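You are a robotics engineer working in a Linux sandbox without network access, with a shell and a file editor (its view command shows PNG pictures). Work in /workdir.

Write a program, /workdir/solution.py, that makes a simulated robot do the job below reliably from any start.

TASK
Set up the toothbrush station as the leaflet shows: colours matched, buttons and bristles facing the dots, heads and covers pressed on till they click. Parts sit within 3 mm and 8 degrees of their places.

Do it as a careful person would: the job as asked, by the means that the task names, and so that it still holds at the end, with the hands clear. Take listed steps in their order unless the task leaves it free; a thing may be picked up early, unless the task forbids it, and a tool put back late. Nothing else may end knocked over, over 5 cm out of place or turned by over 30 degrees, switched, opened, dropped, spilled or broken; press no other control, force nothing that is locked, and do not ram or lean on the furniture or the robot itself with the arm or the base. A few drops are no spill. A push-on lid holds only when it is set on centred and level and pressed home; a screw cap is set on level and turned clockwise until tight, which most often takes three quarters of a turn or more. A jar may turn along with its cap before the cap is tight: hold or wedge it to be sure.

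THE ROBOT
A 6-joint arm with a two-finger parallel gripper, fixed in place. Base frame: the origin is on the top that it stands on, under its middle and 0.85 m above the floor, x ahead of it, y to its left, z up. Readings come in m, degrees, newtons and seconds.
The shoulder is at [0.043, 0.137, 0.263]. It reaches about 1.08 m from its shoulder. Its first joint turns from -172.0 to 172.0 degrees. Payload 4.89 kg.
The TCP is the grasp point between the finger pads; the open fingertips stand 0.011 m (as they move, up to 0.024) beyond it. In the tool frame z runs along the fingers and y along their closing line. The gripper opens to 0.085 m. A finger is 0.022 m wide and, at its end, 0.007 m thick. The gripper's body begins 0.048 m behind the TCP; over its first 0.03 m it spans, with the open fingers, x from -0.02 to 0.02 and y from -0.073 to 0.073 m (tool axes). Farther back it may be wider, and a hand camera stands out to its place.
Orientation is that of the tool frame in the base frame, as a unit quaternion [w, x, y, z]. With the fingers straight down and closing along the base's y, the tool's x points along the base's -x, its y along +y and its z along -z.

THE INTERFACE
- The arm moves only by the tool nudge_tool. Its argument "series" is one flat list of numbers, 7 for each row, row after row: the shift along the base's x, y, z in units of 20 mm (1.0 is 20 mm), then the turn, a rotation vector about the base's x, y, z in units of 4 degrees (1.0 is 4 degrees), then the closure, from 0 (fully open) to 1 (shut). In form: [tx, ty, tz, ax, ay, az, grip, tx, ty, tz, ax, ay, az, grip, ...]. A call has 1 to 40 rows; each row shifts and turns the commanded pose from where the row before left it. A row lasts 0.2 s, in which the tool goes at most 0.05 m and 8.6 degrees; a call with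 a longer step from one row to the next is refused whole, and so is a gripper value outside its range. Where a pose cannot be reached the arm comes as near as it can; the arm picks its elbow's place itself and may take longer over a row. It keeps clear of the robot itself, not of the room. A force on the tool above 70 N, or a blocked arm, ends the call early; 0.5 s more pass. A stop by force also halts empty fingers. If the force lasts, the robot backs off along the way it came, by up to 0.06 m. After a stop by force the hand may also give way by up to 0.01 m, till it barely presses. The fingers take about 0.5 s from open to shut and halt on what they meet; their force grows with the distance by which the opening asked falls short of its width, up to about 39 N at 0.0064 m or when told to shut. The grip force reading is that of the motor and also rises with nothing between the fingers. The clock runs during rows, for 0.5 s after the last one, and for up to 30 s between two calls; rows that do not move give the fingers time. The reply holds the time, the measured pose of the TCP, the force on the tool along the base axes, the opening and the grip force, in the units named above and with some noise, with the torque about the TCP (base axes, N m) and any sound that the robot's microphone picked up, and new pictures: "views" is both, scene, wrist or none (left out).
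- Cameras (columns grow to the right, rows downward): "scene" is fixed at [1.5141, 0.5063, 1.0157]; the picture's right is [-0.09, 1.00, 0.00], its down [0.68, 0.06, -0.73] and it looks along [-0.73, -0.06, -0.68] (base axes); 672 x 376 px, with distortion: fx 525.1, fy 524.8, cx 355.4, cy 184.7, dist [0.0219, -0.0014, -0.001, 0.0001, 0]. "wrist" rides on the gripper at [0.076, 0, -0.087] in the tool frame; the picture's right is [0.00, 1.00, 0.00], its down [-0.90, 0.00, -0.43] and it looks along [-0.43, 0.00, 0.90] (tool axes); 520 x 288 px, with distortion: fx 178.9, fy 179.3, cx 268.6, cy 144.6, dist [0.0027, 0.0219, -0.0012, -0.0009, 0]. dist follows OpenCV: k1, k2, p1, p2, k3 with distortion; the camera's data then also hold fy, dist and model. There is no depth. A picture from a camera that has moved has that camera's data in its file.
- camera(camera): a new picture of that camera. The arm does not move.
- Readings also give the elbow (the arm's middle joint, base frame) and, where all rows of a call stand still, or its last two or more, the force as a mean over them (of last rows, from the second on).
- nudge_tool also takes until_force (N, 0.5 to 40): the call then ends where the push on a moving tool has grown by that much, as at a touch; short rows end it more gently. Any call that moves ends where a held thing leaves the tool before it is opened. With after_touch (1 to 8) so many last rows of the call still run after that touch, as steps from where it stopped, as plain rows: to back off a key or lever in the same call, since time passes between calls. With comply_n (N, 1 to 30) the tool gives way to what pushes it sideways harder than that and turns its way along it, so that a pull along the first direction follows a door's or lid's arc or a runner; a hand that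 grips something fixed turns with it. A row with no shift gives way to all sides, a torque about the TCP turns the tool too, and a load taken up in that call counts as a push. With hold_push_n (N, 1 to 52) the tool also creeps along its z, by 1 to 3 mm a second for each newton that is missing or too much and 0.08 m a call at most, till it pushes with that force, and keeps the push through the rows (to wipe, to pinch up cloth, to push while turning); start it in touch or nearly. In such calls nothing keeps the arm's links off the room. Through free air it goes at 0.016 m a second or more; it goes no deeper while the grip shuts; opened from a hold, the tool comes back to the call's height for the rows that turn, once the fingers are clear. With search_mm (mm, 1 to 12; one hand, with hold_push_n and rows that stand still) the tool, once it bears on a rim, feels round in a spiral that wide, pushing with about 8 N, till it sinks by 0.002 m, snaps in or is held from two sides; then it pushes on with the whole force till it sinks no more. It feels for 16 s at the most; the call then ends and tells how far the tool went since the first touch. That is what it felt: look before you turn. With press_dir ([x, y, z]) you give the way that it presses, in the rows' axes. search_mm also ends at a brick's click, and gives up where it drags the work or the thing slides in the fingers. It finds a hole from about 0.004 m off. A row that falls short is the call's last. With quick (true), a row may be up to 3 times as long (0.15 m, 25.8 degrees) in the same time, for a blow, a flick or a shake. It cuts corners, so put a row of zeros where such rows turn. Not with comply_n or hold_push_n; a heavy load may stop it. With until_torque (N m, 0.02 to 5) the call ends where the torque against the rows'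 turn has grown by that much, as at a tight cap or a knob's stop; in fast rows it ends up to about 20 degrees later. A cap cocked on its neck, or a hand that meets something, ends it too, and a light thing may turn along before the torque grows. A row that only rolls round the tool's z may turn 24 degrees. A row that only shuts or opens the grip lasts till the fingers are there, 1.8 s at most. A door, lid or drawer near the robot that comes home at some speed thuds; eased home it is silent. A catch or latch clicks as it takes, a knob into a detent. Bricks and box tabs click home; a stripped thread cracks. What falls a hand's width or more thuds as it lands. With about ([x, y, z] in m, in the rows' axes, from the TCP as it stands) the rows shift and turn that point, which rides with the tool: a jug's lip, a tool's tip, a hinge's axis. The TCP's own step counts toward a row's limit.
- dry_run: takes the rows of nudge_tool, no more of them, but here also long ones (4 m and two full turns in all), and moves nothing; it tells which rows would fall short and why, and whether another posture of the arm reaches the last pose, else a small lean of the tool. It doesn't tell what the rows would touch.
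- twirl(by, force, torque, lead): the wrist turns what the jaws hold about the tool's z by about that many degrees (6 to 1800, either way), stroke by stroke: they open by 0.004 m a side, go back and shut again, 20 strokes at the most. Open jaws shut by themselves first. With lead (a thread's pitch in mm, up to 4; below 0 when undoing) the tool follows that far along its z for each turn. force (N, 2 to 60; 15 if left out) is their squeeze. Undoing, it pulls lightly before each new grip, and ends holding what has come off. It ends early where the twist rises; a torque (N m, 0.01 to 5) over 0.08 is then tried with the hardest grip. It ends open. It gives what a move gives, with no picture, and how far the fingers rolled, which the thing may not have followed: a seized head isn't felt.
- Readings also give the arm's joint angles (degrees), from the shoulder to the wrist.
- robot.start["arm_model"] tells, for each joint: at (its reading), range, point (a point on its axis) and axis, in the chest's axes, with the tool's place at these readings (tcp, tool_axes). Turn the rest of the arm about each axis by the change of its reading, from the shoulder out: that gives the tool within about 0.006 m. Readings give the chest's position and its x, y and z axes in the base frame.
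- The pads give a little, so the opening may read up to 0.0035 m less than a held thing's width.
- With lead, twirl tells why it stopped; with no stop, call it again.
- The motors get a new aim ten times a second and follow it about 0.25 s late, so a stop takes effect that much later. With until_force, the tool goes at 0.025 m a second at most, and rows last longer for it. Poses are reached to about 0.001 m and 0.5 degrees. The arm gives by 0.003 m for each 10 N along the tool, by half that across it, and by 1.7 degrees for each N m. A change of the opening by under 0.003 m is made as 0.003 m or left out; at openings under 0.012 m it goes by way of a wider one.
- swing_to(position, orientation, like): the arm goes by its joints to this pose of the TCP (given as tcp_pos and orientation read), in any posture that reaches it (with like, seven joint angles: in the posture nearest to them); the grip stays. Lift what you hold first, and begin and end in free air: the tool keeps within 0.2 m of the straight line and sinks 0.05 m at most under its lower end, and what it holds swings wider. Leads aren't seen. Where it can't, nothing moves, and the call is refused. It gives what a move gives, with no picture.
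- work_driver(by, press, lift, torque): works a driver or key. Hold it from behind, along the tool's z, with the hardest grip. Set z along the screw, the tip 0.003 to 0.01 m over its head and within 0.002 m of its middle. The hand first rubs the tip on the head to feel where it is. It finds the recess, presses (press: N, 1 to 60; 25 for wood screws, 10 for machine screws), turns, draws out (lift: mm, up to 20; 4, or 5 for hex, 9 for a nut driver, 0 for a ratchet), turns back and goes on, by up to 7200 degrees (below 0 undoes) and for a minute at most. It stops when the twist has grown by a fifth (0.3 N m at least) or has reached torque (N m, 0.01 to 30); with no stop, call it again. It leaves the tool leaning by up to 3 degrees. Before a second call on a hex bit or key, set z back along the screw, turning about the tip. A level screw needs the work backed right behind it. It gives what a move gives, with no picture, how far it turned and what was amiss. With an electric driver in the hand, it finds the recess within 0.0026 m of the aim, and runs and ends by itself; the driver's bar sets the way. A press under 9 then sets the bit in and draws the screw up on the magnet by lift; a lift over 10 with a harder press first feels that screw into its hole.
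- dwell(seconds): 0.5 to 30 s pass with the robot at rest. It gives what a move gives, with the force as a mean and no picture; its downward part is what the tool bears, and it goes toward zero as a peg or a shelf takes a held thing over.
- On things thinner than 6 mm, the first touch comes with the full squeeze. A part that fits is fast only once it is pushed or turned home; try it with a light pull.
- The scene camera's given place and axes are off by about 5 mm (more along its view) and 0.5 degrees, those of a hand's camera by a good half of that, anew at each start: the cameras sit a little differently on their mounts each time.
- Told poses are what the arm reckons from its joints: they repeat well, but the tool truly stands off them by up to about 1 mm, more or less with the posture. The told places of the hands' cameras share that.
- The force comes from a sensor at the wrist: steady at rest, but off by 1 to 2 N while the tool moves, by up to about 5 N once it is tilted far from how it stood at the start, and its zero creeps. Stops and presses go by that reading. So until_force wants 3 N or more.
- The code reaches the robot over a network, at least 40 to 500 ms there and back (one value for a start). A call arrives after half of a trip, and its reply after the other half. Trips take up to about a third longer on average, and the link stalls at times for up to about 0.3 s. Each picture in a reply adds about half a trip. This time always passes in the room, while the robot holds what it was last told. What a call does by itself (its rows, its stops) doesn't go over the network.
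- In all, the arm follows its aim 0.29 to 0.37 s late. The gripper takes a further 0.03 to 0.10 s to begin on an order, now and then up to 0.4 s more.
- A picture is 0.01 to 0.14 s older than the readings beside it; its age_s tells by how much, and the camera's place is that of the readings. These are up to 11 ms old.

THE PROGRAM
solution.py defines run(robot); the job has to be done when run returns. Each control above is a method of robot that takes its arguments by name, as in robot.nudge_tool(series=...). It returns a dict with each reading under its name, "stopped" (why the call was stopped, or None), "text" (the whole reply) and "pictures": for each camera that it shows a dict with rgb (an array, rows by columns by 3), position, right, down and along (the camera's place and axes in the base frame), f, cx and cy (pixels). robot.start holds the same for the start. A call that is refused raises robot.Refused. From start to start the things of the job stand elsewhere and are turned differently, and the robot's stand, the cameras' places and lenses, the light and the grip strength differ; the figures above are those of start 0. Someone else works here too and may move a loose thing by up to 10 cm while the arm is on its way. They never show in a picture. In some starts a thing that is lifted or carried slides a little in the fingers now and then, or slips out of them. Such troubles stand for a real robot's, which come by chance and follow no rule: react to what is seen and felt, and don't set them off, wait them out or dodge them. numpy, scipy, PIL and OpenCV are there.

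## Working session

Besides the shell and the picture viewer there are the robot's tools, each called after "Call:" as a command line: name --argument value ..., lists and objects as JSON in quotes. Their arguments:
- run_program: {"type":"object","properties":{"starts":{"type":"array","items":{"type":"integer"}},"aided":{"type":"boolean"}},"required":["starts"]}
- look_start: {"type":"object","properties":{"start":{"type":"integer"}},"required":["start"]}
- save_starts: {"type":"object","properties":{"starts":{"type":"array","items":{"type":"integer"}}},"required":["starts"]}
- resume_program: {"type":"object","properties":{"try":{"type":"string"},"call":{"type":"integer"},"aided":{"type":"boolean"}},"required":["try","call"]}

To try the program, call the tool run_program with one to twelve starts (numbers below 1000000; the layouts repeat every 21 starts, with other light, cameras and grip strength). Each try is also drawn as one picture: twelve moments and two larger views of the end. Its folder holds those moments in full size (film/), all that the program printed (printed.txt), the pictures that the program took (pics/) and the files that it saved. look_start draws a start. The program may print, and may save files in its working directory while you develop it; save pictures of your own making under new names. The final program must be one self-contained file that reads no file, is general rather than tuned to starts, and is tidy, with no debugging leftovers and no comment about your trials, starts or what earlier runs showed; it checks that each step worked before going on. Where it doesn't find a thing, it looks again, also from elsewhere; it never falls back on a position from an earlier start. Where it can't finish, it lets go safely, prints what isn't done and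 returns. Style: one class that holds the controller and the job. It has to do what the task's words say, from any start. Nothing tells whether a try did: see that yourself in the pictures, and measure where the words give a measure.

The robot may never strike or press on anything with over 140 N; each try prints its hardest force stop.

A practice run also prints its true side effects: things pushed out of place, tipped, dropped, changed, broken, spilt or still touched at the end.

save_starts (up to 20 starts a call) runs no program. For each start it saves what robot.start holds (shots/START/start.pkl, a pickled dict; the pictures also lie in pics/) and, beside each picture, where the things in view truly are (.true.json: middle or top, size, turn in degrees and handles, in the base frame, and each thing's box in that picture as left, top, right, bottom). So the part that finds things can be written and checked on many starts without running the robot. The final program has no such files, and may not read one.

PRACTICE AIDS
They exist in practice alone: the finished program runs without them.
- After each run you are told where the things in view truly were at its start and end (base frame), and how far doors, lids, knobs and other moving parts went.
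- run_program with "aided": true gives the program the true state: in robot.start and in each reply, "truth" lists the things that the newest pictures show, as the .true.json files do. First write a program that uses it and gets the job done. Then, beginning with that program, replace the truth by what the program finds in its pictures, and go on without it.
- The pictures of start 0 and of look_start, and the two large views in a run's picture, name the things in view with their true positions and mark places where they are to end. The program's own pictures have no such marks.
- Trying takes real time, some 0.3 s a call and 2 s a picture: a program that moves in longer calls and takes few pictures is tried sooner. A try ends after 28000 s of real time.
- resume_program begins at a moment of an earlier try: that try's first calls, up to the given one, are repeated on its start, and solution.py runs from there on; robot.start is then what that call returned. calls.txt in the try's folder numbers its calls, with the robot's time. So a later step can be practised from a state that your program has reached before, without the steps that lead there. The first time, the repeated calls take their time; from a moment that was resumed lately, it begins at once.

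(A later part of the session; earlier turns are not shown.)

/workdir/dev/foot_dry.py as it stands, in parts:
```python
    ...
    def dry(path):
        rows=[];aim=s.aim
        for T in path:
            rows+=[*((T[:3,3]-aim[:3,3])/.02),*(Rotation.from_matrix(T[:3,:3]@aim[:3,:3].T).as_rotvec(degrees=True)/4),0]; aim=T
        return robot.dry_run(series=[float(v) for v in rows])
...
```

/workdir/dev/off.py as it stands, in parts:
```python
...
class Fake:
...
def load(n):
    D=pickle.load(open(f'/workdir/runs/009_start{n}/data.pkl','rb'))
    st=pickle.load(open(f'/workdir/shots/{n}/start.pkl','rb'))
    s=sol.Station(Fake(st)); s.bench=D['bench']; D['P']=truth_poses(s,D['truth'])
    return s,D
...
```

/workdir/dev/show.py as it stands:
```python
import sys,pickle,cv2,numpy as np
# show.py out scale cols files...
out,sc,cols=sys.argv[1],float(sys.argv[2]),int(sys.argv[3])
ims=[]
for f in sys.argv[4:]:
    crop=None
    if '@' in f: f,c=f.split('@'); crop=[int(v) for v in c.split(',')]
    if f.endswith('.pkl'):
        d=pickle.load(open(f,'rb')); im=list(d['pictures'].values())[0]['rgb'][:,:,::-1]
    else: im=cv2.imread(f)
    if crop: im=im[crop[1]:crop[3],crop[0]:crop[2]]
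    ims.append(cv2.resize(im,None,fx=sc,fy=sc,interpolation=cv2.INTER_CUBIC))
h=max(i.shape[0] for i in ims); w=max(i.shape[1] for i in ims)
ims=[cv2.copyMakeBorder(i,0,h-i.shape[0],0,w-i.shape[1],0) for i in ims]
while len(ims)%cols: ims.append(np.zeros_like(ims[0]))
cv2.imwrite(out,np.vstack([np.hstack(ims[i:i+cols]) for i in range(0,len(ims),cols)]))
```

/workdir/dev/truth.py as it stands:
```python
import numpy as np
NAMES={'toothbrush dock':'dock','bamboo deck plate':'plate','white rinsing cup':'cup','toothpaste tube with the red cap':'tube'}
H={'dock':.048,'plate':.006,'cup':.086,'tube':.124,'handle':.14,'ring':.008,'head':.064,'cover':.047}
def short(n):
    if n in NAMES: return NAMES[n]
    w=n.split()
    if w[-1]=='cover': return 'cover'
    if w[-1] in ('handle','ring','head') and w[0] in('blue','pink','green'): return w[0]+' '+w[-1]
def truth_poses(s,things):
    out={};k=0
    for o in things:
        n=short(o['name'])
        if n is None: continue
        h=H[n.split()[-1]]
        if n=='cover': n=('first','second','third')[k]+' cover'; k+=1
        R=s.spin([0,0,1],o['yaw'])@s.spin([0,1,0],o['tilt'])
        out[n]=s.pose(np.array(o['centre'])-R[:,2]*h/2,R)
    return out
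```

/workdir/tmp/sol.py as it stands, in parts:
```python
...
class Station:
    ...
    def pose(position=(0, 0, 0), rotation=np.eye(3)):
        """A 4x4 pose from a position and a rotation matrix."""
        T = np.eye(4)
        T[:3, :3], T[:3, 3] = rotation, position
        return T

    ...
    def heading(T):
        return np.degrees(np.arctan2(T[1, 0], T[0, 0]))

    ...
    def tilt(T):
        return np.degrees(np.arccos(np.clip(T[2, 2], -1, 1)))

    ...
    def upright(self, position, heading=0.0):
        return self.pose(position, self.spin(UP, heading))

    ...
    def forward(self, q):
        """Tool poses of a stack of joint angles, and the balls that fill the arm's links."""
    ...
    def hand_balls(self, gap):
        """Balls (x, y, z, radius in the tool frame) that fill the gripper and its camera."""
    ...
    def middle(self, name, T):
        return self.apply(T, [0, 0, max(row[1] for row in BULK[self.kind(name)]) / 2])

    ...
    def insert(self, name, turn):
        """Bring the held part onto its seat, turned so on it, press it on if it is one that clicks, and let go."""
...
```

View /workdir/start0/pics/000_scene.png

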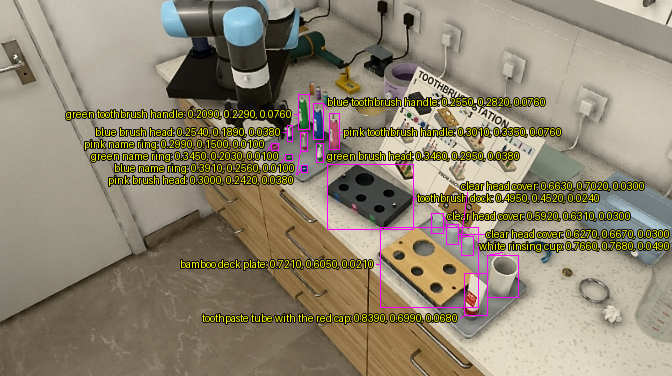

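```bash
cd /workdir; cat > tmp/t20.py <<'E'
import sys; sys.path.insert(0,'dev')
from off import *
import re
st=pickle.load(open('shots/10/start.pkl','rb')); s=sol.Station(Fake(st))
print(s.hub,s.upper,s.fore,s.side,s.neck,s.shank)
D=pickle.load(open('runs/016_start10/dry.pkl','rb'))
good=[];bad=[];why={}
for q,t in D:
    m=re.search(r'\(row (\d+): ([^;]*)',t)
    if not m: good+=list(q); continue
    r=int(m.group(1))-7; why[m.group(2)]=why.get(m.group(2),0)+1
    if r<0: continue
    good+=list(q[:r]); 
    if 'body' in m.group(2): bad.append(q[r])
good=np.array(good);bad=np.array(bad);print(len(good),len(bad),why)
def feat(q):
    T,L,r=s.forward(q)
    rad=np.hypot(*(L[:,:,:2]-s.hub[:2]).transpose(2,0,1))
    return T,L,rad
T,L,rad=feat(bad)
o=np.argsort(bad[:,2])
for k in o:
    print(bad[k].round(), T[k,:3,3].round(2), 'z',T[k,:3,2].round(2),'wrist',L[k,-1].round(3), 'r',rad[k,-1].round(3))
pickle.dump((good,bad),open('tmp/gb.pkl','wb'))
E
python3 tmp/t20.py
```

```text
[0.06  0.    0.263] 0.42500189946113826 0.39202894516881504 0.13392944999999998 0.09996525000000003 0.24202188000000002
5376 145 {"the arm would meet the robot's body": 145}
[ -92.   27.  139.  122.   82. -172.] [ 0.22 -0.2   0.02] z [ 0.17  0.69 -0.71] wrist [ 0.179 -0.365  0.191] r 0.384
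[ -69.  -25.  139.   73.   70. -158.] [ 0.3  -0.02  0.25] z [ 0.11  0.7  -0.71] wrist [ 0.274 -0.19   0.421] r 0.286
[-44. -35. 141.  79.  76.  26.] [0.28 0.06 0.25] z [-0.14  0.48 -0.87] wrist [ 0.314 -0.059  0.46 ] r 0.261
[ -12.  -47.  144.   85.   81. -142.] [0.22 0.14 0.25] z [-0.16  0.2  -0.97] wrist [0.259 0.094 0.484] r 0.22
[-69. -52. 144.  77.  92.  -8.] [ 0.21 -0.04  0.25] z [-0.12  0.23 -0.97] wrist [ 0.24  -0.096  0.484] r 0.204
[-41. -50. 144.  81.  97. -26.] [0.21 0.01 0.25] z [-0.25  0.06 -0.97] wrist [ 0.271 -0.004  0.484] r 0.211
[-74. -49. 145.  86.  79.  48.] [ 0.27 -0.07  0.25] z [ 0.14  0.22 -0.97] wrist [ 0.236 -0.126  0.484] r 0.216
[-50. -52. 146.  88.  76.  65.] [0.29 0.02 0.25] z [ 0.11  0.23 -0.97] wrist [ 0.262 -0.034  0.484] r 0.205
[-36. -50. 146.  92. 104. 109.] [ 0.22 -0.02  0.25] z [-0.21 -0.15 -0.97] wrist [0.271 0.011 0.484] r 0.212
[ -4. -53. 147.  94.  90. 102.] [0.22 0.12 0.25] z [ 0. -0. -1.] wrist [0.22  0.123 0.492] r 0.202
[-48. -53. 147.  94.  90.  75.] [ 0.26 -0.02  0.25] z [ 0. -0. -1.] wrist [ 0.26  -0.021  0.492] r 0.201
[ -8. -55. 147.  92.  90. 119.] [0.22 0.11 0.25] z [-0.  0. -1.] wrist [0.22  0.112 0.492] r 0.195
[-24. -52. 147.  92.  75.  79.] [0.27 0.12 0.25] z [ 0.06  0.25 -0.97] wrist [0.256 0.058 0.484] r 0.204
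[-16. -56. 147.  91.  90. -60.] [0.23 0.09 0.25] z [ 0.  0. -1.] wrist [0.23  0.092 0.492] r 0.193
[-62. -58. 147.  89.  90. -51.] [ 0.24 -0.05  0.25] z [-0. -0. -1.] wrist [ 0.24  -0.052  0.492] r 0.187
[-12. -60. 148.  88.  90.  19.] [0.21 0.11 0.25] z [-0.  0. -1.] wrist [0.21  0.105 0.492] r 0.183
[-46. -61. 148.  87.  90.   4.] [0.24 0.01 0.25] z [ 0. -0. -1.] wrist [0.24  0.006 0.492] r 0.18
[-17. -62. 148.  86.  90. -40.] [0.21 0.09 0.25] z [ 0.  0. -1.] wrist [0.21  0.093 0.492] r 0.177
[ -74.  -62.  148.   85.   90. -147.] [ 0.22 -0.07  0.25] z [ 0. -0. -1.] wrist [ 0.22  -0.074  0.492] r 0.176
[-63. -63. 148.  85.  90. -22.] [ 0.23 -0.04  0.25] z [-0.  0. -1.] wrist [ 0.23  -0.038  0.492] r 0.174
[-41.  61. 148. 250.  69. 157.] [ 0.51 -0.1   0.02] z [ 0.7  -0.13 -0.71] wrist [ 0.342 -0.07   0.191] r 0.29
[ -52.  -57.  150.   84.   61. -107.] [0.32 0.08 0.25] z [ 0.3   0.4  -0.87] wrist [ 0.248 -0.021  0.46 ] r 0.189
[-15.  64. 150. 256.  71. 159.] [0.49 0.1  0.02] z [ 0.69  0.16 -0.71] wrist [0.323 0.066 0.191] r 0.271
[-35.  61. 150. 245.  59. -38.] [ 0.51 -0.    0.02] z [ 0.69  0.15 -0.71] wrist [ 0.343 -0.036  0.191] r 0.285
[  6.  61. 152. 245. 124.  42.] [0.41 0.04 0.02] z [ 0.5  -0.5  -0.71] wrist [0.29  0.159 0.191] r 0.279
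[ 32.  30. 153. 154. 126. 133.] [0.22 0.09 0.02] z [-0.02 -0.71 -0.71] wrist [0.224 0.262 0.191] r 0.309
[ -13.   55.  154.  225.  133. -113.] [ 0.35 -0.1   0.02] z [ 0.04 -0.71 -0.71] wrist [0.339 0.071 0.191] r 0.288
[-44. -20. 154.  92.  73.  17.] [0.24 0.11 0.15] z [-0.26  0.66 -0.71] wrist [ 0.304 -0.05   0.321] r 0.249
[ -5. -29. 154. 110.  89.   5.] [0.22 0.12 0.15] z [-0.25  0.05 -0.97] wrist [0.282 0.113 0.384] r 0.249
[ -37.  -29.  154.   95.   84. -170.] [0.22 0.08 0.15] z [-0.33  0.38 -0.87] wrist [ 0.3   -0.015  0.36 ] r 0.24
[ -57.  -20.  155.   93.   71. -160.] [0.27 0.07 0.15] z [-0.06  0.7  -0.71] wrist [ 0.285 -0.104  0.321] r 0.248
[-63. -31. 155. 109.  88.   6.] [ 0.25 -0.06  0.15] z [-0.09  0.24 -0.97] wrist [ 0.272 -0.121  0.384] r 0.245
[  14.  -59.  155.  105.  119. -110.] [0.21 0.06 0.25] z [ 0.26 -0.43 -0.87] wrist [0.148 0.159 0.46 ] r 0.182
[ -48.  -20.  155.   93.   70. -159.] [0.26 0.1  0.15] z [-0.16  0.69 -0.71] wrist [ 0.298 -0.065  0.321] r 0.247
[ -24.   52.  156.  237.   96. -170.] [ 0.43 -0.04  0.02] z [ 0.41 -0.28 -0.87] wrist [0.33  0.028 0.23 ] r 0.272
[-81. -71. 156. 100.  64. -58.] [ 0.32 -0.1   0.25] z [ 0.47 -0.16 -0.87] wrist [ 0.206 -0.063  0.46 ] r 0.159
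[ 36.  50. 157. 208. 135. -93.] [0.29 0.12 0.02] z [ 0.44 -0.56 -0.71] wrist [0.184 0.255 0.191] r 0.284
[ -61.  -40.  157.  103.   85. -162.] [ 0.25 -0.03  0.15] z [-0.04  0.26 -0.97] wrist [ 0.261 -0.087  0.384] r 0.219
[-21.  48. 158. 227.  68. 136.] [0.44 0.09 0.02] z [ 0.45  0.23 -0.87] wrist [0.332 0.037 0.23 ] r 0.275
[  -8.   48.  158.  225.  113. -134.] [ 0.38 -0.    0.02] z [ 0.26 -0.43 -0.87] wrist [0.317 0.099 0.23 ] r 0.275
[-42. -42. 158. 105. 100. -39.] [ 0.21 -0.01  0.15] z [-0.26  0.01 -0.97] wrist [ 0.273 -0.013  0.384] r 0.213
[-16. -56. 159. 130.  77. -24.] [0.33 0.12 0.25] z [ 0.49  0.1  -0.87] wrist [0.211 0.096 0.46 ] r 0.179
[-53.  47. 159. 250.  80. -10.] [ 0.43 -0.19  0.1 ] z [ 0.56 -0.43 -0.71] wrist [ 0.295 -0.086  0.271] r 0.25
[ -4. -35. 159. 124.  90. -82.] [0.25 0.12 0.15] z [ 0. -0. -1.] wrist [0.25  0.121 0.392] r 0.225
[-64. -35. 159. 124.  90. -50.] [ 0.26 -0.1   0.15] z [ 0. -0. -1.] wrist [ 0.26  -0.103  0.392] r 0.225
[-29. -57. 159. 130. 101.  20.] [ 0.3  -0.03  0.25] z [ 0.31 -0.39 -0.87] wrist [0.226 0.061 0.46 ] r 0.176
[-83. -27. 159. 135.  75. -80.] [ 0.28 -0.18  0.15] z [ 0.26 -0.01 -0.97] wrist [ 0.217 -0.179  0.384] r 0.239
[-96. -27. 159. 120.  62.  67.] [ 0.29 -0.18  0.15] z [ 0.48  0.12 -0.87] wrist [ 0.173 -0.208  0.36 ] r 0.237
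[-63. -36. 159. 123.  90. -13.] [ 0.26 -0.1   0.15] z [ 0. -0. -1.] wrist [ 0.26  -0.099  0.392] r 0.223
[-27. -36. 159. 123.  90.  -6.] [0.28 0.04 0.15] z [ 0.  0. -1.] wrist [0.28  0.036 0.392] r 0.223
[  -1.  -33.  159.  146.  131. -119.] [ 0.3  -0.03  0.25] z [ 0.24 -0.67 -0.71] wrist [0.242 0.13  0.421] r 0.224
[ -29.  -36.  159.  123.   90. -106.] [0.28 0.03 0.15] z [ 0.  0. -1.] wrist [0.28  0.031 0.392] r 0.222
[-68. -36. 159. 123.  90.  48.] [ 0.25 -0.11  0.15] z [ 0. -0. -1.] wrist [ 0.25  -0.115  0.392] r 0.222
[-30. -25. 159. 140.  76. 112.] [0.35 0.05 0.15] z [ 0.2   0.16 -0.97] wrist [0.301 0.015 0.384] r 0.241
[-53.  -8. 159. 133.  66.  52.] [0.34 0.01 0.1 ] z [ 0.16  0.47 -0.87] wrist [ 0.301 -0.1    0.31 ] r 0.261
[-32. -37. 159. 123.  90.  22.] [0.28 0.02 0.15] z [ 0.  0. -1.] wrist [0.28  0.021 0.392] r 0.221
[ -48.  -11.  159.  141.   77. -119.] [ 0.33 -0.02  0.1 ] z [ 0.09  0.24 -0.97] wrist [ 0.309 -0.077  0.334] r 0.26
[-15.  -5. 159. 141. 117. -63.] [ 0.24 -0.02  0.1 ] z [-0.32 -0.39 -0.87] wrist [0.316 0.07  0.31 ] r 0.266
[-20. -37. 159. 122.  90. -22.] [0.27 0.07 0.15] z [ 0.  0. -1.] wrist [0.27  0.065 0.392] r 0.22
[ -6.  33. 160. 188. 120. -81.] [ 0.29 -0.01  0.02] z [-0.12 -0.49 -0.87] wrist [0.319 0.107 0.23 ] r 0.28
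[-43.   7. 160. 147.  49.  62.] [0.39 0.09 0.1 ] z [ 0.27  0.65 -0.71] wrist [ 0.325 -0.064  0.271] r 0.272
[-84. -37. 160. 122.  90. 122.] [ 0.21 -0.16  0.15] z [ 0. -0. -1.] wrist [ 0.21  -0.16   0.392] r 0.22
[  -8.  -17.  160.  128.   86. -163.] [0.23 0.13 0.1 ] z [-0.23  0.11 -0.97] wrist [0.287 0.105 0.334] r 0.25
[ -3. -37. 160. 122.  90. -77.] [0.24 0.13 0.15] z [ 0.  0. -1.] wrist [0.24  0.125 0.392] r 0.219
[  2.  -9. 160. 150.  90. -88.] [0.28 0.14 0.1 ] z [ 0. -0. -1.] wrist [0.28  0.143 0.342] r 0.263
[-68. -11. 160. 142.  77.  63.] [ 0.31 -0.11  0.1 ] z [ 0.17  0.19 -0.97] wrist [ 0.268 -0.155  0.334] r 0.26
[-60. -27. 160. 160.  52. -50.] [ 0.44 -0.09  0.25] z [ 0.71 -0.   -0.71] wrist [ 0.269 -0.092  0.421] r 0.228
[-11. -13. 160. 191.  90.  -0.] [0.44 0.07 0.25] z [ 0.7  -0.13 -0.71] wrist [0.272 0.096 0.421] r 0.232
[-22.  23. 160. 183.  90.  87.] [0.34 0.03 0.02] z [-0. -0. -1.] wrist [0.34  0.029 0.262] r 0.282
[-12. -27. 160. 159. 128.  51.] [ 0.32 -0.07  0.25] z [ 0.21 -0.67 -0.71] wrist [0.268 0.092 0.421] r 0.227
[ -21.  -19.  160.  176.  119. -147.] [ 0.36 -0.1   0.25] z [ 0.31 -0.64 -0.71] wrist [0.285 0.057 0.421] r 0.232
[-43.  27. 160. 198.  46. -74.] [0.47 0.03 0.1 ] z [ 0.58  0.41 -0.71] wrist [ 0.33  -0.069  0.271] r 0.279
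[-36. -10. 160. 150.  90. 131.] [ 0.32 -0.03  0.1 ] z [-0. -0. -1.] wrist [ 0.32  -0.025  0.342] r 0.261
[-23.  23. 160. 183.  90.  41.] [0.34 0.02 0.02] z [ 0. -0. -1.] wrist [0.34  0.025 0.262] r 0.281
[  -3.  -10.  160.  150.   90. -111.] [0.29 0.12 0.1 ] z [ 0. -0. -1.] wrist [0.29  0.124 0.342] r 0.261
[-26. -10. 160. 150.  90.  98.] [0.32 0.02 0.1 ] z [-0. -0. -1.] wrist [0.32  0.021 0.342] r 0.261
[-35.   5. 160. 180.  91.   3.] [ 0.38 -0.06  0.1 ] z [ 0.2  -0.16 -0.97] wrist [ 0.331 -0.025  0.334] r 0.272
[-46.  26. 160. 185. 105. -87.] [ 0.28 -0.13  0.02] z [-0.2  -0.17 -0.97] wrist [ 0.327 -0.085  0.254] r 0.281
[-47. -10. 160. 150.  90.  51.] [ 0.31 -0.07  0.1 ] z [-0. -0. -1.] wrist [ 0.31  -0.074  0.342] r 0.261
[-67.  23. 160. 183.  90. 114.] [ 0.28 -0.17  0.02] z [ 0. -0. -1.] wrist [ 0.28  -0.174  0.262] r 0.281
[  3.  23. 160. 183.  90.  50.] [0.3  0.15 0.02] z [ 0.  0. -1.] wrist [0.3   0.145 0.262] r 0.281
[-32.  23. 160. 183.  90. -33.] [ 0.34 -0.02  0.02] z [-0.  0. -1.] wrist [ 0.34  -0.017  0.262] r 0.28
[-28. -10. 160. 150.  90. 129.] [0.32 0.01 0.1 ] z [-0. -0. -1.] wrist [0.32  0.012 0.342] r 0.26
[ -7.  23. 160. 183.  90.  -5.] [0.32 0.1  0.02] z [ 0.  0. -1.] wrist [0.32  0.105 0.262] r 0.28
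[-48.  37. 160. 211.  93.  12.] [ 0.35 -0.14  0.02] z [ 0.13 -0.23 -0.97] wrist [ 0.319 -0.088  0.254] r 0.274
[-67. -10. 160. 150.  90.  85.] [ 0.27 -0.15  0.1 ] z [ 0. -0. -1.] wrist [ 0.27  -0.154  0.342] r 0.26
[-31.  23. 160. 183.  90. 131.] [ 0.34 -0.01  0.02] z [-0. -0. -1.] wrist [ 0.34  -0.012  0.262] r 0.28
[-10.  43. 160. 191. 134. -73.] [ 0.25 -0.07  0.02] z [-0.26 -0.66 -0.71] wrist [0.314 0.093 0.191] r 0.27
[-54. -10. 160. 150.  90. -60.] [ 0.3 -0.1  0.1] z [ 0. -0. -1.] wrist [ 0.3   -0.1    0.342] r 0.26
[-31. -10. 160. 150.  90.  47.] [0.32 0.   0.1 ] z [ 0.  0. -1.] wrist [0.32  0.002 0.342] r 0.26
[-43.  -6. 160. 154.  75.  89.] [ 0.36 -0.01  0.1 ] z [ 0.17  0.19 -0.97] wrist [ 0.318 -0.056  0.334] r 0.264
[-28.  23. 160. 183.  90. 127.] [0.34 0.   0.02] z [ 0.  0. -1.] wrist [0.34  0.002 0.262] r 0.28
[ -7.  23. 160. 183.  90. -67.] [0.32 0.1  0.02] z [ 0.  0. -1.] wrist [0.32  0.104 0.262] r 0.28
[  3. -11. 160. 136. 133. 109.] [ 0.24 -0.02  0.15] z [-0.13 -0.69 -0.71] wrist [0.272 0.144 0.321] r 0.257
[   1.  -10.  160.  150.   90. -108.] [0.28 0.14 0.1 ] z [ 0. -0. -1.] wrist [0.28  0.138 0.342] r 0.26
[   9.   33.  160.  213.  131. -119.] [0.36 0.02 0.1 ] z [ 0.36 -0.61 -0.71] wrist [0.272 0.171 0.271] r 0.272
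[-28.  44. 160. 216.  62. -67.] [0.42 0.09 0.02] z [ 0.38  0.33 -0.87] wrist [0.329 0.007 0.23 ] r 0.269
[ -52.    4.  160.  178.   95. -161.] [ 0.33 -0.16  0.1 ] z [ 0.08 -0.25 -0.97] wrist [ 0.31  -0.102  0.334] r 0.27
[  1. -10. 160. 150.  90. -78.] [0.28 0.14 0.1 ] z [ 0. -0. -1.] wrist [0.28  0.137 0.342] r 0.259
[-11.  -8. 160. 150.  75. -98.] [0.31 0.15 0.1 ] z [ 0.02  0.26 -0.97] wrist [0.306 0.087 0.334] r 0.261
[  0. -10. 160. 150.  90.  70.] [0.28 0.14 0.1 ] z [-0.  0. -1.] wrist [0.28  0.136 0.342] r 0.259
[ -7. -10. 160. 145. 104. -72.] [0.27 0.05 0.1 ] z [-0.11 -0.24 -0.97] wrist [0.296 0.105 0.334] r 0.258
[ -17.   10.  160.  177.  119. -105.] [ 0.32 -0.06  0.1 ] z [-0.04 -0.5  -0.87] wrist [0.329 0.056 0.31 ] r 0.275
[-67.  23. 160. 183.  90.  32.] [ 0.28 -0.17  0.02] z [ 0. -0. -1.] wrist [ 0.28  -0.171  0.262] r 0.279
[-13. -23. 160. 171. 122.  39.] [ 0.35 -0.06  0.25] z [ 0.33 -0.62 -0.71] wrist [0.27  0.089 0.421] r 0.228
[-42.  33. 160. 204.  79. 132.] [ 0.39 -0.05  0.02] z [ 0.26  0.03 -0.97] wrist [ 0.328 -0.063  0.254] r 0.275
[  -6.   25.  160.  192.  135. -101.] [ 0.32 -0.06  0.1 ] z [ 0.01 -0.71 -0.71] wrist [0.316 0.106 0.271] r 0.278
[ -39.    4.  160.  177.   97. -153.] [ 0.35 -0.1   0.1 ] z [ 0.1  -0.24 -0.97] wrist [ 0.326 -0.042  0.334] r 0.269
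[-63.  23. 160. 184.  90.  29.] [ 0.29 -0.16  0.02] z [ 0. -0. -1.] wrist [ 0.29  -0.156  0.262] r 0.278
[-51. -15. 160. 136.  78.  49.] [ 0.31 -0.02  0.1 ] z [ 0.05  0.25 -0.97] wrist [ 0.297 -0.082  0.334] r 0.251
[ -9. -15. 160. 189. 100.  10.] [0.42 0.04 0.25] z [ 0.65 -0.28 -0.71] wrist [0.263 0.104 0.421] r 0.228
[  10.   31.  160.  209.  132. -114.] [0.35 0.02 0.1 ] z [ 0.33 -0.62 -0.71] wrist [0.269 0.174 0.271] r 0.273
[  18.   33.  160.  214.  131. -119.] [0.35 0.07 0.1 ] z [ 0.45 -0.55 -0.71] wrist [0.241 0.201 0.271] r 0.27
[-77. -11. 160. 150.  90.  12.] [ 0.24 -0.18  0.1 ] z [ 0. -0. -1.] wrist [ 0.24  -0.184  0.342] r 0.257
[ -59.   25.  160.  142.   75. -164.] [0.26 0.05 0.02] z [-0.11  0.7  -0.71] wrist [ 0.286 -0.117  0.191] r 0.254
[  4. -11. 160. 150.  90.  28.] [0.27 0.15 0.1 ] z [ 0.  0. -1.] wrist [0.27  0.148 0.342] r 0.257
[ -3.  23. 160. 184.  90. -29.] [0.31 0.12 0.02] z [ 0.  0. -1.] wrist [0.31  0.12  0.262] r 0.277
[-45.   5. 160. 167.  60.  93.] [0.41 0.01 0.1 ] z [ 0.37  0.34 -0.87] wrist [ 0.321 -0.072  0.31 ] r 0.271
[ 13.   7. 160. 171. 120. -97.] [0.3  0.07 0.1 ] z [ 0.17 -0.47 -0.87] wrist [0.26  0.184 0.31 ] r 0.271
[ -11.  -11.  161.  150.   90. -121.] [0.3  0.09 0.1 ] z [ 0. -0. -1.] wrist [0.3   0.089 0.342] r 0.256
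[-46.   4. 161. 178.  96.  22.] [ 0.34 -0.13  0.1 ] z [ 0.1  -0.24 -0.97] wrist [ 0.317 -0.073  0.334] r 0.267
[  9.  -9. 161. 165. 117.  63.] [0.32 0.06 0.15] z [ 0.27 -0.42 -0.87] wrist [0.255 0.166 0.36 ] r 0.256
[ 15.  43. 161. 212. 119.  73.] [0.31 0.08 0.02] z [ 0.25 -0.43 -0.87] wrist [0.25  0.189 0.23 ] r 0.268
[-51.  20. 161. 156.  72.  35.] [0.31 0.02 0.02] z [-0.    0.5  -0.87] wrist [ 0.31  -0.097  0.23 ] r 0.268
[ -43.  -11.  161.  150.   90. -116.] [ 0.31 -0.05  0.1 ] z [ 0.  0. -1.] wrist [ 0.31  -0.05   0.342] r 0.255
[ -13.   26.  161.  229.  109. -160.] [ 0.43 -0.03  0.15] z [ 0.54 -0.46 -0.71] wrist [0.3   0.081 0.321] r 0.253
[-36.  33. 161. 204.  78. 129.] [ 0.39 -0.01  0.02] z [ 0.25  0.07 -0.97] wrist [ 0.33  -0.03   0.254] r 0.272
[-30.  18. 161. 167.  99. 144.] [ 0.27 -0.01  0.02] z [-0.26 -0.03 -0.97] wrist [ 0.332 -0.003  0.254] r 0.272
[-30. -13. 161. 156. 119.  73.] [ 0.28 -0.11  0.15] z [-0.13 -0.48 -0.87] wrist [0.311 0.012 0.36 ] r 0.251
[-45.  29. 161. 193. 105.  77.] [ 0.29 -0.13  0.02] z [-0.14 -0.22 -0.97] wrist [ 0.323 -0.073  0.254] r 0.273
[-27.  16. 161. 163.  87.  10.] [0.28 0.05 0.02] z [-0.21  0.16 -0.97] wrist [0.33  0.014 0.254] r 0.27
[-53.  23. 161. 184.  90. -68.] [ 0.31 -0.11  0.02] z [ 0. -0. -1.] wrist [ 0.31  -0.112  0.262] r 0.274
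[ -52.   -9.  161.  164.  117. -116.] [ 0.24 -0.19  0.15] z [-0.24 -0.44 -0.87] wrist [ 0.298 -0.085  0.36 ] r 0.253
[-47.  -2. 161. 180. 111.  42.] [ 0.3  -0.19  0.15] z [-0.03 -0.5  -0.87] wrist [ 0.307 -0.067  0.36 ] r 0.256
[ -1.  23. 161. 185.  90. -83.] [0.3  0.13 0.02] z [ 0. -0. -1.] wrist [0.3   0.131 0.262] r 0.273
[-20.  -6. 161. 157. 105.  81.] [ 0.3  -0.01  0.1 ] z [-0.05 -0.25 -0.97] wrist [0.313 0.05  0.334] r 0.258
[-12.  23. 161. 185.  90.  78.] [0.32 0.08 0.02] z [ 0.  0. -1.] wrist [0.32  0.082 0.262] r 0.273
[-47.  24. 161. 185.  90. 134.] [ 0.32 -0.08  0.02] z [-0. -0. -1.] wrist [ 0.32  -0.082  0.262] r 0.273
[-36.  14. 161. 167. 134. 101.] [ 0.21 -0.15  0.1 ] z [-0.49 -0.51 -0.71] wrist [ 0.329 -0.029  0.271] r 0.27
[-22.  24. 161. 185.  90.  61.] [0.33 0.04 0.02] z [-0. -0. -1.] wrist [0.33  0.036 0.262] r 0.272
[-36.  35. 161. 219.  50. 122.] [0.47 0.06 0.1 ] z [ 0.61  0.36 -0.71] wrist [ 0.322 -0.025  0.271] r 0.263
[ -8.  24. 161. 215.  84. -10.] [0.42 0.11 0.1 ] z [ 0.5   0.03 -0.87] wrist [0.299 0.103 0.31 ] r 0.261
[-60.  36. 161. 220.  50. -57.] [ 0.46 -0.11  0.1 ] z [ 0.7   0.07 -0.71] wrist [ 0.29  -0.126  0.271] r 0.262
[ -42.   24.  161.  168.   65. -127.] [0.34 0.06 0.02] z [ 0.08  0.49 -0.87] wrist [ 0.322 -0.055  0.23 ] r 0.268
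[ -40.   33.  161.  164.   55. -135.] [0.33 0.13 0.02] z [ 0.06  0.7  -0.71] wrist [ 0.316 -0.038  0.191] r 0.258
```

```bash
cd /workdir; cat > tmp/t21.py <<'E'
import sys; sys.path.insert(0,'dev')
from off import *
st=pickle.load(open('shots/10/start.pkl','rb')); s=sol.Station(Fake(st))
good,bad=pickle.load(open('tmp/gb.pkl','rb'))
good=good[good[:,2]<158.3]; bad=bad[bad[:,2]<158.3]
def feat(q):
    T,L,r=s.forward(q); B=s.hand_balls(.085)
    P=np.einsum("nij,kj->nki", T[:, :3, :3], B[:, :3]) + T[:, None, :3, 3]
    P=np.concatenate([P,L[:,21:]],1); R=np.r_[B[:,3],r[21:]]
    def seg(a,b):
        d=(b-a)[:,None]; t=np.clip(((P-a[:,None])*d).sum(-1)/(d*d).sum(-1),0,1)
        x=np.linalg.norm(P-a[:,None]-t[...,None]*d,axis=-1)-R
        return x.min(1),x.argmin(1)
    hub=np.tile(s.hub,(len(q),1))
    return dict(upper=seg(L[:,0],L[:,7]),shoulder=seg(hub,L[:,0]),column=seg(hub,hub*[1,1,0]),fore=seg(L[:,11],L[:,17]))
fb=feat(bad); fg=feat(good)
for k in range(len(bad)): print(bad[k].round(), {n:(round(v[0][k],3),int(v[1][k])) for n,v in fb.items()})
for n,v in fg.items(): print(n,np.percentile(v[0],[0,.1,1,5,50]))
E
python3 tmp/t21.py; grep -n "out of reach" runs/014_start10/calls.log | head -3 | cut -c1-400
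```

```text
[-69. -52. 144.  77.  92.  -8.] {'upper': (np.float64(0.083), 8), 'shoulder': (np.float64(0.083), 8), 'column': (np.float64(0.115), 33), 'fore': (np.float64(0.088), 60)}
[ -52.  -57.  150.   84.   61. -107.] {'upper': (np.float64(0.082), 20), 'shoulder': (np.float64(0.082), 20), 'column': (np.float64(0.165), 56), 'fore': (np.float64(0.088), 60)}
[-36. -50. 146.  92. 104. 109.] {'upper': (np.float64(0.08), 44), 'shoulder': (np.float64(0.076), 44), 'column': (np.float64(0.122), 25), 'fore': (np.float64(0.088), 60)}
[-44. -35. 141.  79.  76.  26.] {'upper': (np.float64(0.088), 33), 'shoulder': (np.float64(0.088), 33), 'column': (np.float64(0.152), 44), 'fore': (np.float64(0.088), 60)}
[ -74.  -62.  148.   85.   90. -147.] {'upper': (np.float64(0.081), 15), 'shoulder': (np.float64(0.071), 19), 'column': (np.float64(0.102), 19), 'fore': (np.float64(0.088), 60)}
[-35.  61. 150. 245.  59. -38.] {'upper': (np.float64(0.125), 55), 'shoulder': (np.float64(0.161), 64), 'column': (np.float64(0.125), 60), 'fore': (np.float64(0.086), 55)}
[-48. -53. 147.  94.  90.  75.] {'upper': (np.float64(0.08), 44), 'shoulder': (np.float64(0.078), 44), 'column': (np.float64(0.135), 44), 'fore': (np.float64(0.088), 60)}
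[ -61.  -40.  157.  103.   85. -162.] {'upper': (np.float64(0.075), 58), 'shoulder': (np.float64(0.075), 58), 'column': (np.float64(0.121), 60), 'fore': (np.float64(0.088), 60)}
[  -8.   48.  158.  225.  113. -134.] {'upper': (np.float64(0.096), 64), 'shoulder': (np.float64(0.101), 64), 'column': (np.float64(0.103), 60), 'fore': (np.float64(0.088), 60)}
[ -92.   27.  139.  122.   82. -172.] {'upper': (np.float64(0.19), 64), 'shoulder': (np.float64(0.227), 64), 'column': (np.float64(0.209), 0), 'fore': (np.float64(0.088), 60)}
[ 32.  30. 153. 154. 126. 133.] {'upper': (np.float64(0.108), 64), 'shoulder': (np.float64(0.126), 64), 'column': (np.float64(0.136), 25), 'fore': (np.float64(0.088), 60)}
[-24. -52. 147.  92.  75.  79.] {'upper': (np.float64(0.079), 44), 'shoulder': (np.float64(0.079), 44), 'column': (np.float64(0.179), 44), 'fore': (np.float64(0.088), 60)}
[-16. -56. 147.  91.  90. -60.] {'upper': (np.float64(0.08), 19), 'shoulder': (np.float64(0.08), 19), 'column': (np.float64(0.12), 56), 'fore': (np.float64(0.088), 60)}
[ -12.  -47.  144.   85.   81. -142.] {'upper': (np.float64(0.085), 15), 'shoulder': (np.float64(0.084), 19), 'column': (np.float64(0.138), 19), 'fore': (np.float64(0.088), 60)}
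[-81. -71. 156. 100.  64. -58.] {'upper': (np.float64(0.065), 56), 'shoulder': (np.float64(0.065), 56), 'column': (np.float64(0.127), 60), 'fore': (np.float64(0.088), 60)}
[-63. -31. 155. 109.  88.   6.] {'upper': (np.float64(0.064), 56), 'shoulder': (np.float64(0.064), 56), 'column': (np.float64(0.139), 60), 'fore': (np.float64(0.088), 60)}
[ 36.  50. 157. 208. 135. -93.] {'upper': (np.float64(0.096), 64), 'shoulder': (np.float64(0.103), 64), 'column': (np.float64(0.107), 60), 'fore': (np.float64(0.088), 60)}
[-74. -49. 145.  86.  79.  48.] {'upper': (np.float64(0.077), 44), 'shoulder': (np.float64(0.077), 44), 'column': (np.float64(0.146), 44), 'fore': (np.float64(0.088), 60)}
[ -57.  -20.  155.   93.   71. -160.] {'upper': (np.float64(0.083), 21), 'shoulder': (np.float64(0.083), 21), 'column': (np.float64(0.138), 19), 'fore': (np.float64(0.088), 60)}
[ -24.   52.  156.  237.   96. -170.] {'upper': (np.float64(0.108), 55), 'shoulder': (np.float64(0.115), 64), 'column': (np.float64(0.106), 60), 'fore': (np.float64(0.088), 60)}
[-44. -20. 154.  92.  73.  17.] {'upper': (np.float64(0.068), 56), 'shoulder': (np.float64(0.068), 56), 'column': (np.float64(0.129), 44), 'fore': (np.float64(0.088), 60)}
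[  6.  61. 152. 245. 124.  42.] {'upper': (np.float64(0.121), 55), 'shoulder': (np.float64(0.152), 64), 'column': (np.float64(0.117), 60), 'fore': (np.float64(0.088), 60)}
[-62. -58. 147.  89.  90. -51.] {'upper': (np.float64(0.08), 16), 'shoulder': (np.float64(0.08), 16), 'column': (np.float64(0.112), 56), 'fore': (np.float64(0.088), 60)}
[-50. -52. 146.  88.  76.  65.] {'upper': (np.float64(0.068), 44), 'shoulder': (np.float64(0.068), 44), 'column': (np.float64(0.161), 44), 'fore': (np.float64(0.088), 60)}
[-21.  48. 158. 227.  68. 136.] {'upper': (np.float64(0.096), 64), 'shoulder': (np.float64(0.102), 64), 'column': (np.float64(0.103), 60), 'fore': (np.float64(0.088), 60)}
[-46. -61. 148.  87.  90.   4.] {'upper': (np.float64(0.07), 56), 'shoulder': (np.float64(0.071), 56), 'column': (np.float64(0.125), 44), 'fore': (np.float64(0.088), 60)}
[ -13.   55.  154.  225.  133. -113.] {'upper': (np.float64(0.121), 64), 'shoulder': (np.float64(0.128), 64), 'column': (np.float64(0.116), 60), 'fore': (np.float64(0.088), 60)}
[  14.  -59.  155.  105.  119. -110.] {'upper': (np.float64(0.107), 64), 'shoulder': (np.float64(0.08), 19), 'column': (np.float64(0.082), 19), 'fore': (np.float64(0.088), 60)}
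[-15.  64. 150. 256.  71. 159.] {'upper': (np.float64(0.105), 55), 'shoulder': (np.float64(0.166), 64), 'column': (np.float64(0.118), 60), 'fore': (np.float64(0.087), 55)}
[-12. -60. 148.  88.  90.  19.] {'upper': (np.float64(0.078), 56), 'shoulder': (np.float64(0.078), 56), 'column': (np.float64(0.116), 44), 'fore': (np.float64(0.088), 60)}
[ -8. -55. 147.  92.  90. 119.] {'upper': (np.float64(0.082), 44), 'shoulder': (np.float64(0.082), 44), 'column': (np.float64(0.152), 58), 'fore': (np.float64(0.088), 60)}
[-17. -62. 148.  86.  90. -40.] {'upper': (np.float64(0.075), 16), 'shoulder': (np.float64(0.075), 16), 'column': (np.float64(0.105), 56), 'fore': (np.float64(0.088), 60)}
[-41.  61. 148. 250.  69. 157.] {'upper': (np.float64(0.125), 55), 'shoulder': (np.float64(0.179), 64), 'column': (np.float64(0.138), 60), 'fore': (np.float64(0.088), 60)}
[ -4. -53. 147.  94.  90. 102.] {'upper': (np.float64(0.079), 44), 'shoulder': (np.float64(0.079), 44), 'column': (np.float64(0.159), 40), 'fore': (np.float64(0.088), 60)}
[ -48.  -20.  155.   93.   70. -159.] {'upper': (np.float64(0.083), 21), 'shoulder': (np.float64(0.083), 21), 'column': (np.float64(0.138), 60), 'fore': (np.float64(0.088), 60)}
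[ -5. -29. 154. 110.  89.   5.] {'upper': (np.float64(0.069), 56), 'shoulder': (np.float64(0.069), 56), 'column': (np.float64(0.142), 60), 'fore': (np.float64(0.088), 60)}
[-63. -63. 148.  85.  90. -22.] {'upper': (np.float64(0.074), 56), 'shoulder': (np.float64(0.069), 56), 'column': (np.float64(0.114), 56), 'fore': (np.float64(0.088), 60)}
[ -69.  -25.  139.   73.   70. -158.] {'upper': (np.float64(0.083), 12), 'shoulder': (np.float64(0.083), 12), 'column': (np.float64(0.163), 19), 'fore': (np.float64(0.088), 60)}
[-41. -50. 144.  81.  97. -26.] {'upper': (np.float64(0.077), 8), 'shoulder': (np.float64(0.077), 8), 'column': (np.float64(0.121), 56), 'fore': (np.float64(0.088), 60)}
[ -37.  -29.  154.   95.   84. -170.] {'upper': (np.float64(0.07), 58), 'shoulder': (np.float64(0.07), 58), 'column': (np.float64(0.112), 19), 'fore': (np.float64(0.088), 60)}
upper [0.0757 0.0772 0.0808 0.0936 0.1918]
shoulder [0.0609 0.0782 0.0903 0.1051 0.2147]
column [0.0808 0.1017 0.1152 0.128  0.237 ]
fore [0.0875 0.0875 0.0875 0.0875 0.0875]
358:358 950.5 10 {'until_force': 6} [0.32, -0.0888, 0.0692] F [0.8, -1.2, -0.9]  g 0.0341 0.1  ["out of reach, approached as far as the arm can: row 1 (row 1: the arm would meet the robot's body; short by 0.005 m and 0.0 degrees)"]
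376:376 1000.8 10 {'until_force': 6} [0.3199, -0.089, 0.0636] F [0.9, -0.8, 0.0]  g 0.0336 0.1  ["out of reach, approached as far as the arm can: row 2 (row 2: the arm would meet the robot's body; short by 0.004 m and 0.0 degrees)"]
394:394 1050.3 9 {'until_force': 6} [0.3197, -0.0887, 0.0667] F [0.3, -0.1, -0.7]  g 0.0336 0.0  ["out of reach, approached as far as the arm can: row 1 (row 1: the arm would meet the robot's body; short by 0.004 m and 0.0 degrees)"]
```

```bash
cd /workdir; ls runs/014_start2 runs/014_start2/film | head -60; grep -n -i "SETBACK" runs/014_start2/dev.log | cut -c1-250 | head -20; grep -v "^[0-9]* cam" runs/014_start2/calls.log | grep -i -E "block|force|wall|cabinet" | grep -v until_force | cut -c1-300 | head
```

```text
runs/014_start2:
calls.log
calls.txt
ck_117.pkl
ck_23.pkl
ck_247.pkl
ck_343.pkl
ck_463.pkl
ck_56.pkl
ck_85.pkl
dev.log
film
film.png
pics
printed.txt
solution.py
views_117.pkl
views_23.pkl
views_247.pkl
views_343.pkl
views_463.pkl
views_56.pkl
views_85.pkl

runs/014_start2/film:
00_0s.png
01_56s.png
02_102s.png
03_130s.png
04_166s.png
05_273s.png
06_348s.png
07_480s.png
08_593s.png
09_737s.png
10_1023s.png
11_1070s.png
101:[271 632s] SETBACK the second cover is no longer where it was []
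106:[287 670s] SETBACK the hand met something on its way to the second cover []
121:[358 853s] SETBACK the arm was stopped on its way: stopped in row 37: the arm was blocked (upper arm on something outside); the commanded pose is now the measured one []
128:[405 932s] SETBACK the arm was stopped on its way: stopped in row 3: the arm was blocked; the commanded pose is now the measured one []
131:[423 976s] SETBACK the arm was stopped on its way: stopped in row 7: the arm was blocked (forearm on something outside); the commanded pose is now the measured one []
133:[437 1013s] SETBACK the arm was stopped on its way: stopped in row 16: the arm was blocked (upper arm on something outside); the commanded pose is now the measured one []
135:[445 1031s] SETBACK the arm was stopped on its way: stopped in row 2: the arm was blocked (upper arm on something outside); the commanded pose is now the measured one []
137:[460 1062s] SETBACK the arm was stopped on its way: stopped in row 11: the arm was blocked; the commanded pose is now the measured one []
358 852.9 40  [0.2481, -0.1286, 0.3017] F [-0.8, 0.0, 0.2]  g 0.0853 0.2 stopped in row 37: the arm was blocked (upper arm on something outside ['the upper arm leant on something, up to 144 N', 'hardest press of base, trunk or arm so far: 143 N', 'stops so far: 1']
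405 931.5 40  [0.3199, -0.2016, 0.2346] F [1.7, 1.8, 0.6]  g 0.0853 0.1 stopped in row 3: the arm was blocked; the commanded pose is now the m ["out of reach, approached as far as the arm can: row 2 (row 2: the arm would meet the robot's body; short by 0.041 m and 8.0 degrees)", 'the forearm leant o
423 976.4 32  [0.4375, 0.2189, 0.4495] F [2.9, -1.3, -2.1]  g 0.0853 0.0 stopped in row 7: the arm was blocked (forearm on something outside);  ['the forearm leant on something, up to 52 N', 'hardest press of base, trunk or arm so far: 186 N', 'stops so far: 3']
437 1013.4 18  [0.2263, 0.1264, 0.2399] F [0.2, 0.0, 0.9] [0.47, -0.38, 1.25] g 0.0853 0.1 stopped in row 16: the arm was blocked (upper arm on something outside ['the upper arm leant on something, up to 245 N', 'hardest press of base, trunk or arm so far: 238 N', 'stops so far: 4']
445 1030.7 17  [0.2257, 0.1292, 0.2421] F [0.0, -0.3, 1.0]  g 0.0853 0.0 stopped in row 2: the arm was blocked (upper arm on something outside) ['the upper arm leant on something, up to 140 N', 'hardest press of base, trunk or arm so far: 238 N', 'stops so far: 5']
460 1062.1 18  [0.2585, -0.012, 0.2829] F [-0.1, -1.2, 0.6]  g 0.0853 0.0 stopped in row 11: the arm was blocked; the commanded pose is now the  ['the upper arm leant on something, up to 94 N', 'hardest press of base, trunk or arm so far: 238 N', 'stops so far: 6']
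```

View /workdir/runs/014_start2/film.png

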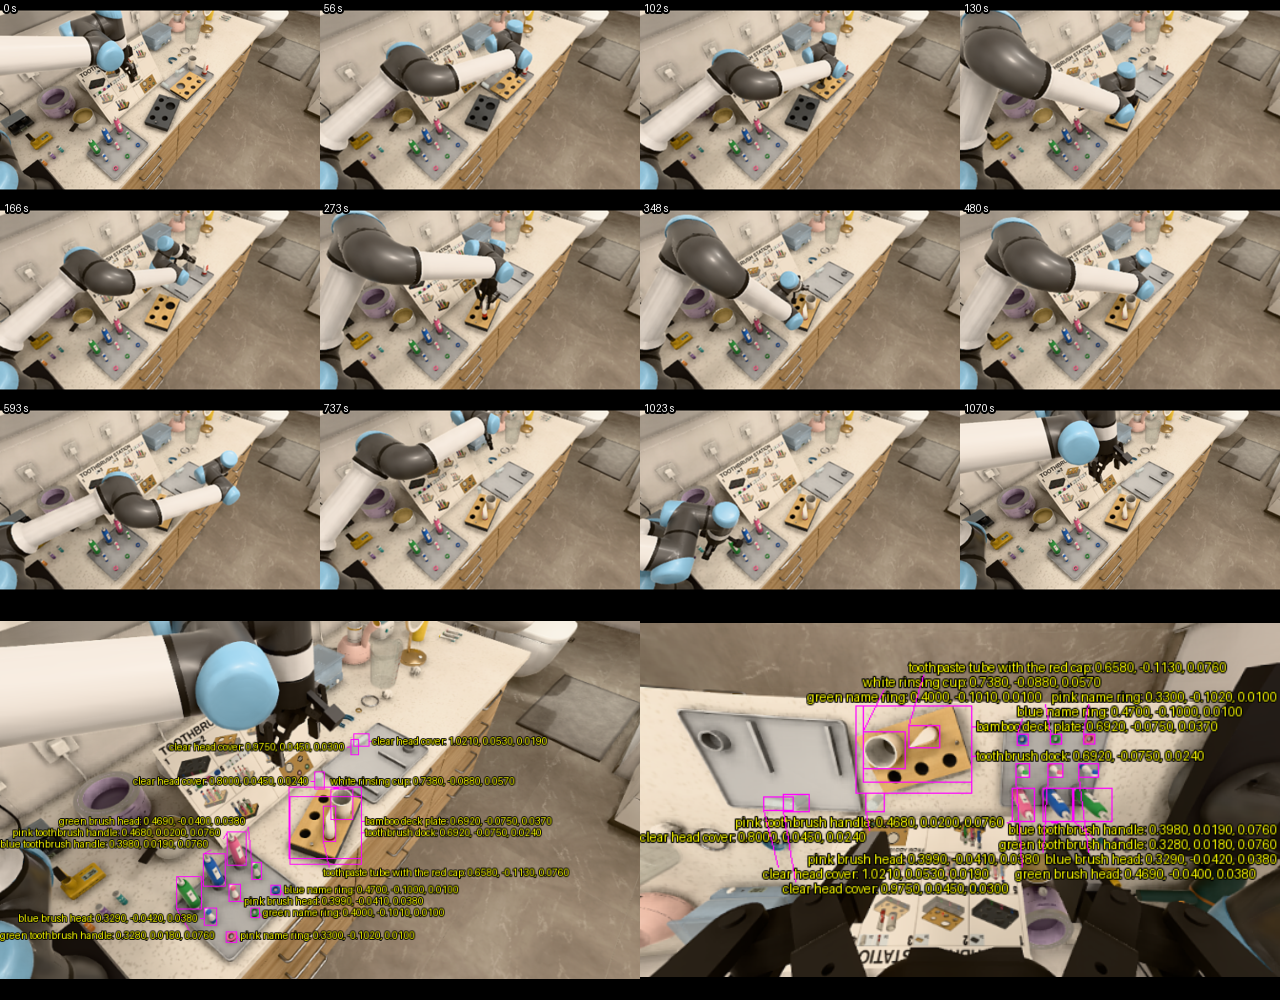

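```bash
cd /workdir; cat > tmp/t22.py <<'E'
import sys; sys.path.insert(0,'dev')
from off import *
import json
for n in range(21):
    st=pickle.load(open(f'shots/{n}/start.pkl','rb')); s=sol.Station(Fake(st))
    tr=[]
    for f in glob.glob(f'shots/{n}/pics/*.true.json'):
        j=json.load(open(f)); j=j if isinstance(j,list) else j.get('things',j)
        for o in j:
            if not any(o['name']==p['name'] and np.allclose(o['centre'],p['centre']) for p in tr): tr.append(o)
    P=truth_poses(s,tr)
    hd=round(s.heading(P['plate'])/45)*45 if 'plate' in P else 0
    B=s.upright([.06,0,0],hd)@s.pose([.62,.099,0]); I=np.linalg.inv(B)
    f=lambda k:(lambda T:'%s(%d,%d%s)'%(k[0]+k.split()[-1][:2],*(s.middle(k,T)[:2]*1000),' L%d'%s.heading(T) if s.tilt(T)>30 else ' y%d'%s.heading(T) if k in('dock','tube','plate') else ''))(I@P[k]) if k in P else '-'
    print(n,hd,' '.join(f(k) for k in('dock','plate','cup','tube','pink ring',*sol.COVERS)))
E
python3 tmp/t22.py; python3 dev/show.py tmp/a.png 1.5 2 shots/0/pics/000_scene.png@120,0,420,170 shots/2/pics/000_scene.png@0,180,300,376 shots/5/pics/000_scene.png shots/10/pics/000_scene.png
```

```text
0 45 ddo(7,-86 y8) ppl(275,-138 y0) ccu(422,-55) ttu(425,-155 y0) pri(-344,-161) fco(202,-28) sco(252,-28) tco(302,-28)
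1 0 ddo(0,-153 y97) ppl(246,-174 y2) ccu(324,-61) ttu(407,-128 y-127) pri(-327,-190) fco(168,-67) sco(218,-65) tco(268,-63)
2 0 ddo(11,-172 y-161) ppl(262,-163 y-2) ccu(412,-84) ttu(412,-184 y-2) pri(-349,-201) fco(175,-56 L-91) sco(336,-52 L171) tco(293,-54)
3 45 ddo(-32,-82 y-11) ppl(229,-129 y2) ccu(371,-38) ttu(195,-26 y37) pri(-352,-163) fco(139,-28 L-101) sco(253,-17 L50) tco(311,39 L-5)
4 -45 ddo(31,-143 y7) ppl(275,-147 y0) ccu(422,-64) ttu(425,-164 y0) pri(-341,-192) fco(203,-38) sco(244,-48 L148) tco(302,-38)
5 -45 ddo(41,-198 y-9) ppl(275,-197 y0) ccu(422,-114) ttu(425,-214 y0) pri(-299,-242) fco(202,-88) sco(354,-106 L-76) tco(279,-82 L171)
6 0 ddo(-14,-149 y-134) ppl(245,-163 y0) ccu(391,-78) ttu(395,-178 y0) pri(-343,-192) fco(171,-54) sco(427,-4 L177) tco(267,3 L91)
7 -45 ddo(-38,-137 y178) ppl(243,-150 y0) ccu(389,-66) ttu(392,-166 y0) pri(-347,-193) fco(169,-41) sco(316,-58 L-82) tco(269,-41)
8 0 ddo(27,-149 y-89) ppl(266,-168 y1) ccu(424,-93) ttu(416,-182 y1) pri(-356,-200) fco(191,-59) sco(354,-5 L-179) tco(291,-58)
9 0 ddo(0,-145 y-10) ppl(277,-169 y0) ccu(428,-60) ttu(427,-127 y-169) pri(-331,-189) fco(204,-59) sco(254,-59) tco(304,-59)
10 0 ddo(-19,-145 y136) ppl(235,-167 y-4) ccu(388,-95) ttu(383,-195 y-4) pri(-359,-187) fco(170,-53) sco(242,-61 L173) tco(295,-57 L161)
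11 0 ddo(1,-121 y19) ppl(278,-168 y4) ccu(433,-50) ttu(428,-175 y4) pri(-349,-199) fco(340,-70 L-169) sco(208,-63 L15) tco(263,-57 L-88)
12 0 ddo(5,-96 y-109) ppl(259,-126 y-1) ccu(407,-45) ttu(409,-145 y-1) pri(-336,-141) fco(188,-16) sco(422,58 L94) tco(288,-17)
13 0 ddo(-4,-118 y13) ppl(248,-179 y1) ccu(394,-93) ttu(403,-227 y112) pri(-357,-198) fco(175,-68 L-86) sco(333,-83 L-66) tco(233,-65 L56)
14 0 ddo(53,-156 y-103) ppl(258,-156 y0) ccu(405,-72) ttu(408,-172 y0) pri(-327,-205) fco(315,116 L-43) sco(235,-46) tco(285,-46)
15 0 ddo(5,-180 y-175) ppl(248,-174 y-1) ccu(396,-93) ttu(414,-164 y129) pri(-320,-207) fco(176,-64) sco(227,-80 L-87) tco(276,-65)
16 0 ddo(-40,-152 y105) ppl(275,-162 y1) ccu(436,-77) ttu(426,-175 y1) pri(-327,-201) fco(200,-54) sco(250,-53) tco(300,-52)
17 45 ddo(-38,-105 y3) ppl(244,-127 y1) ccu(388,-38) ttu(395,-137 y1) pri(-352,-160) fco(167,-21) sco(314,-26 L17) tco(266,-16)
18 0 ddo(7,-140 y-156) ppl(268,-167 y2) ccu(427,-88) ttu(419,-177 y2) pri(-329,-200) fco(191,-60) sco(241,-58) tco(306,-51 L-106)
19 0 ddo(-15,-149 y-63) ppl(276,-176 y1) ccu(421,-88) ttu(407,-161 y98) pri(-351,-200) fco(201,-68) sco(251,-67) tco(301,-66)
20 0 ddo(-39,-134 y77) ppl(261,-169 y2) ccu(405,-82) ttu(411,-182 y2) pri(-338,-194) fco(185,-63) sco(235,-62) tco(285,-60)
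```

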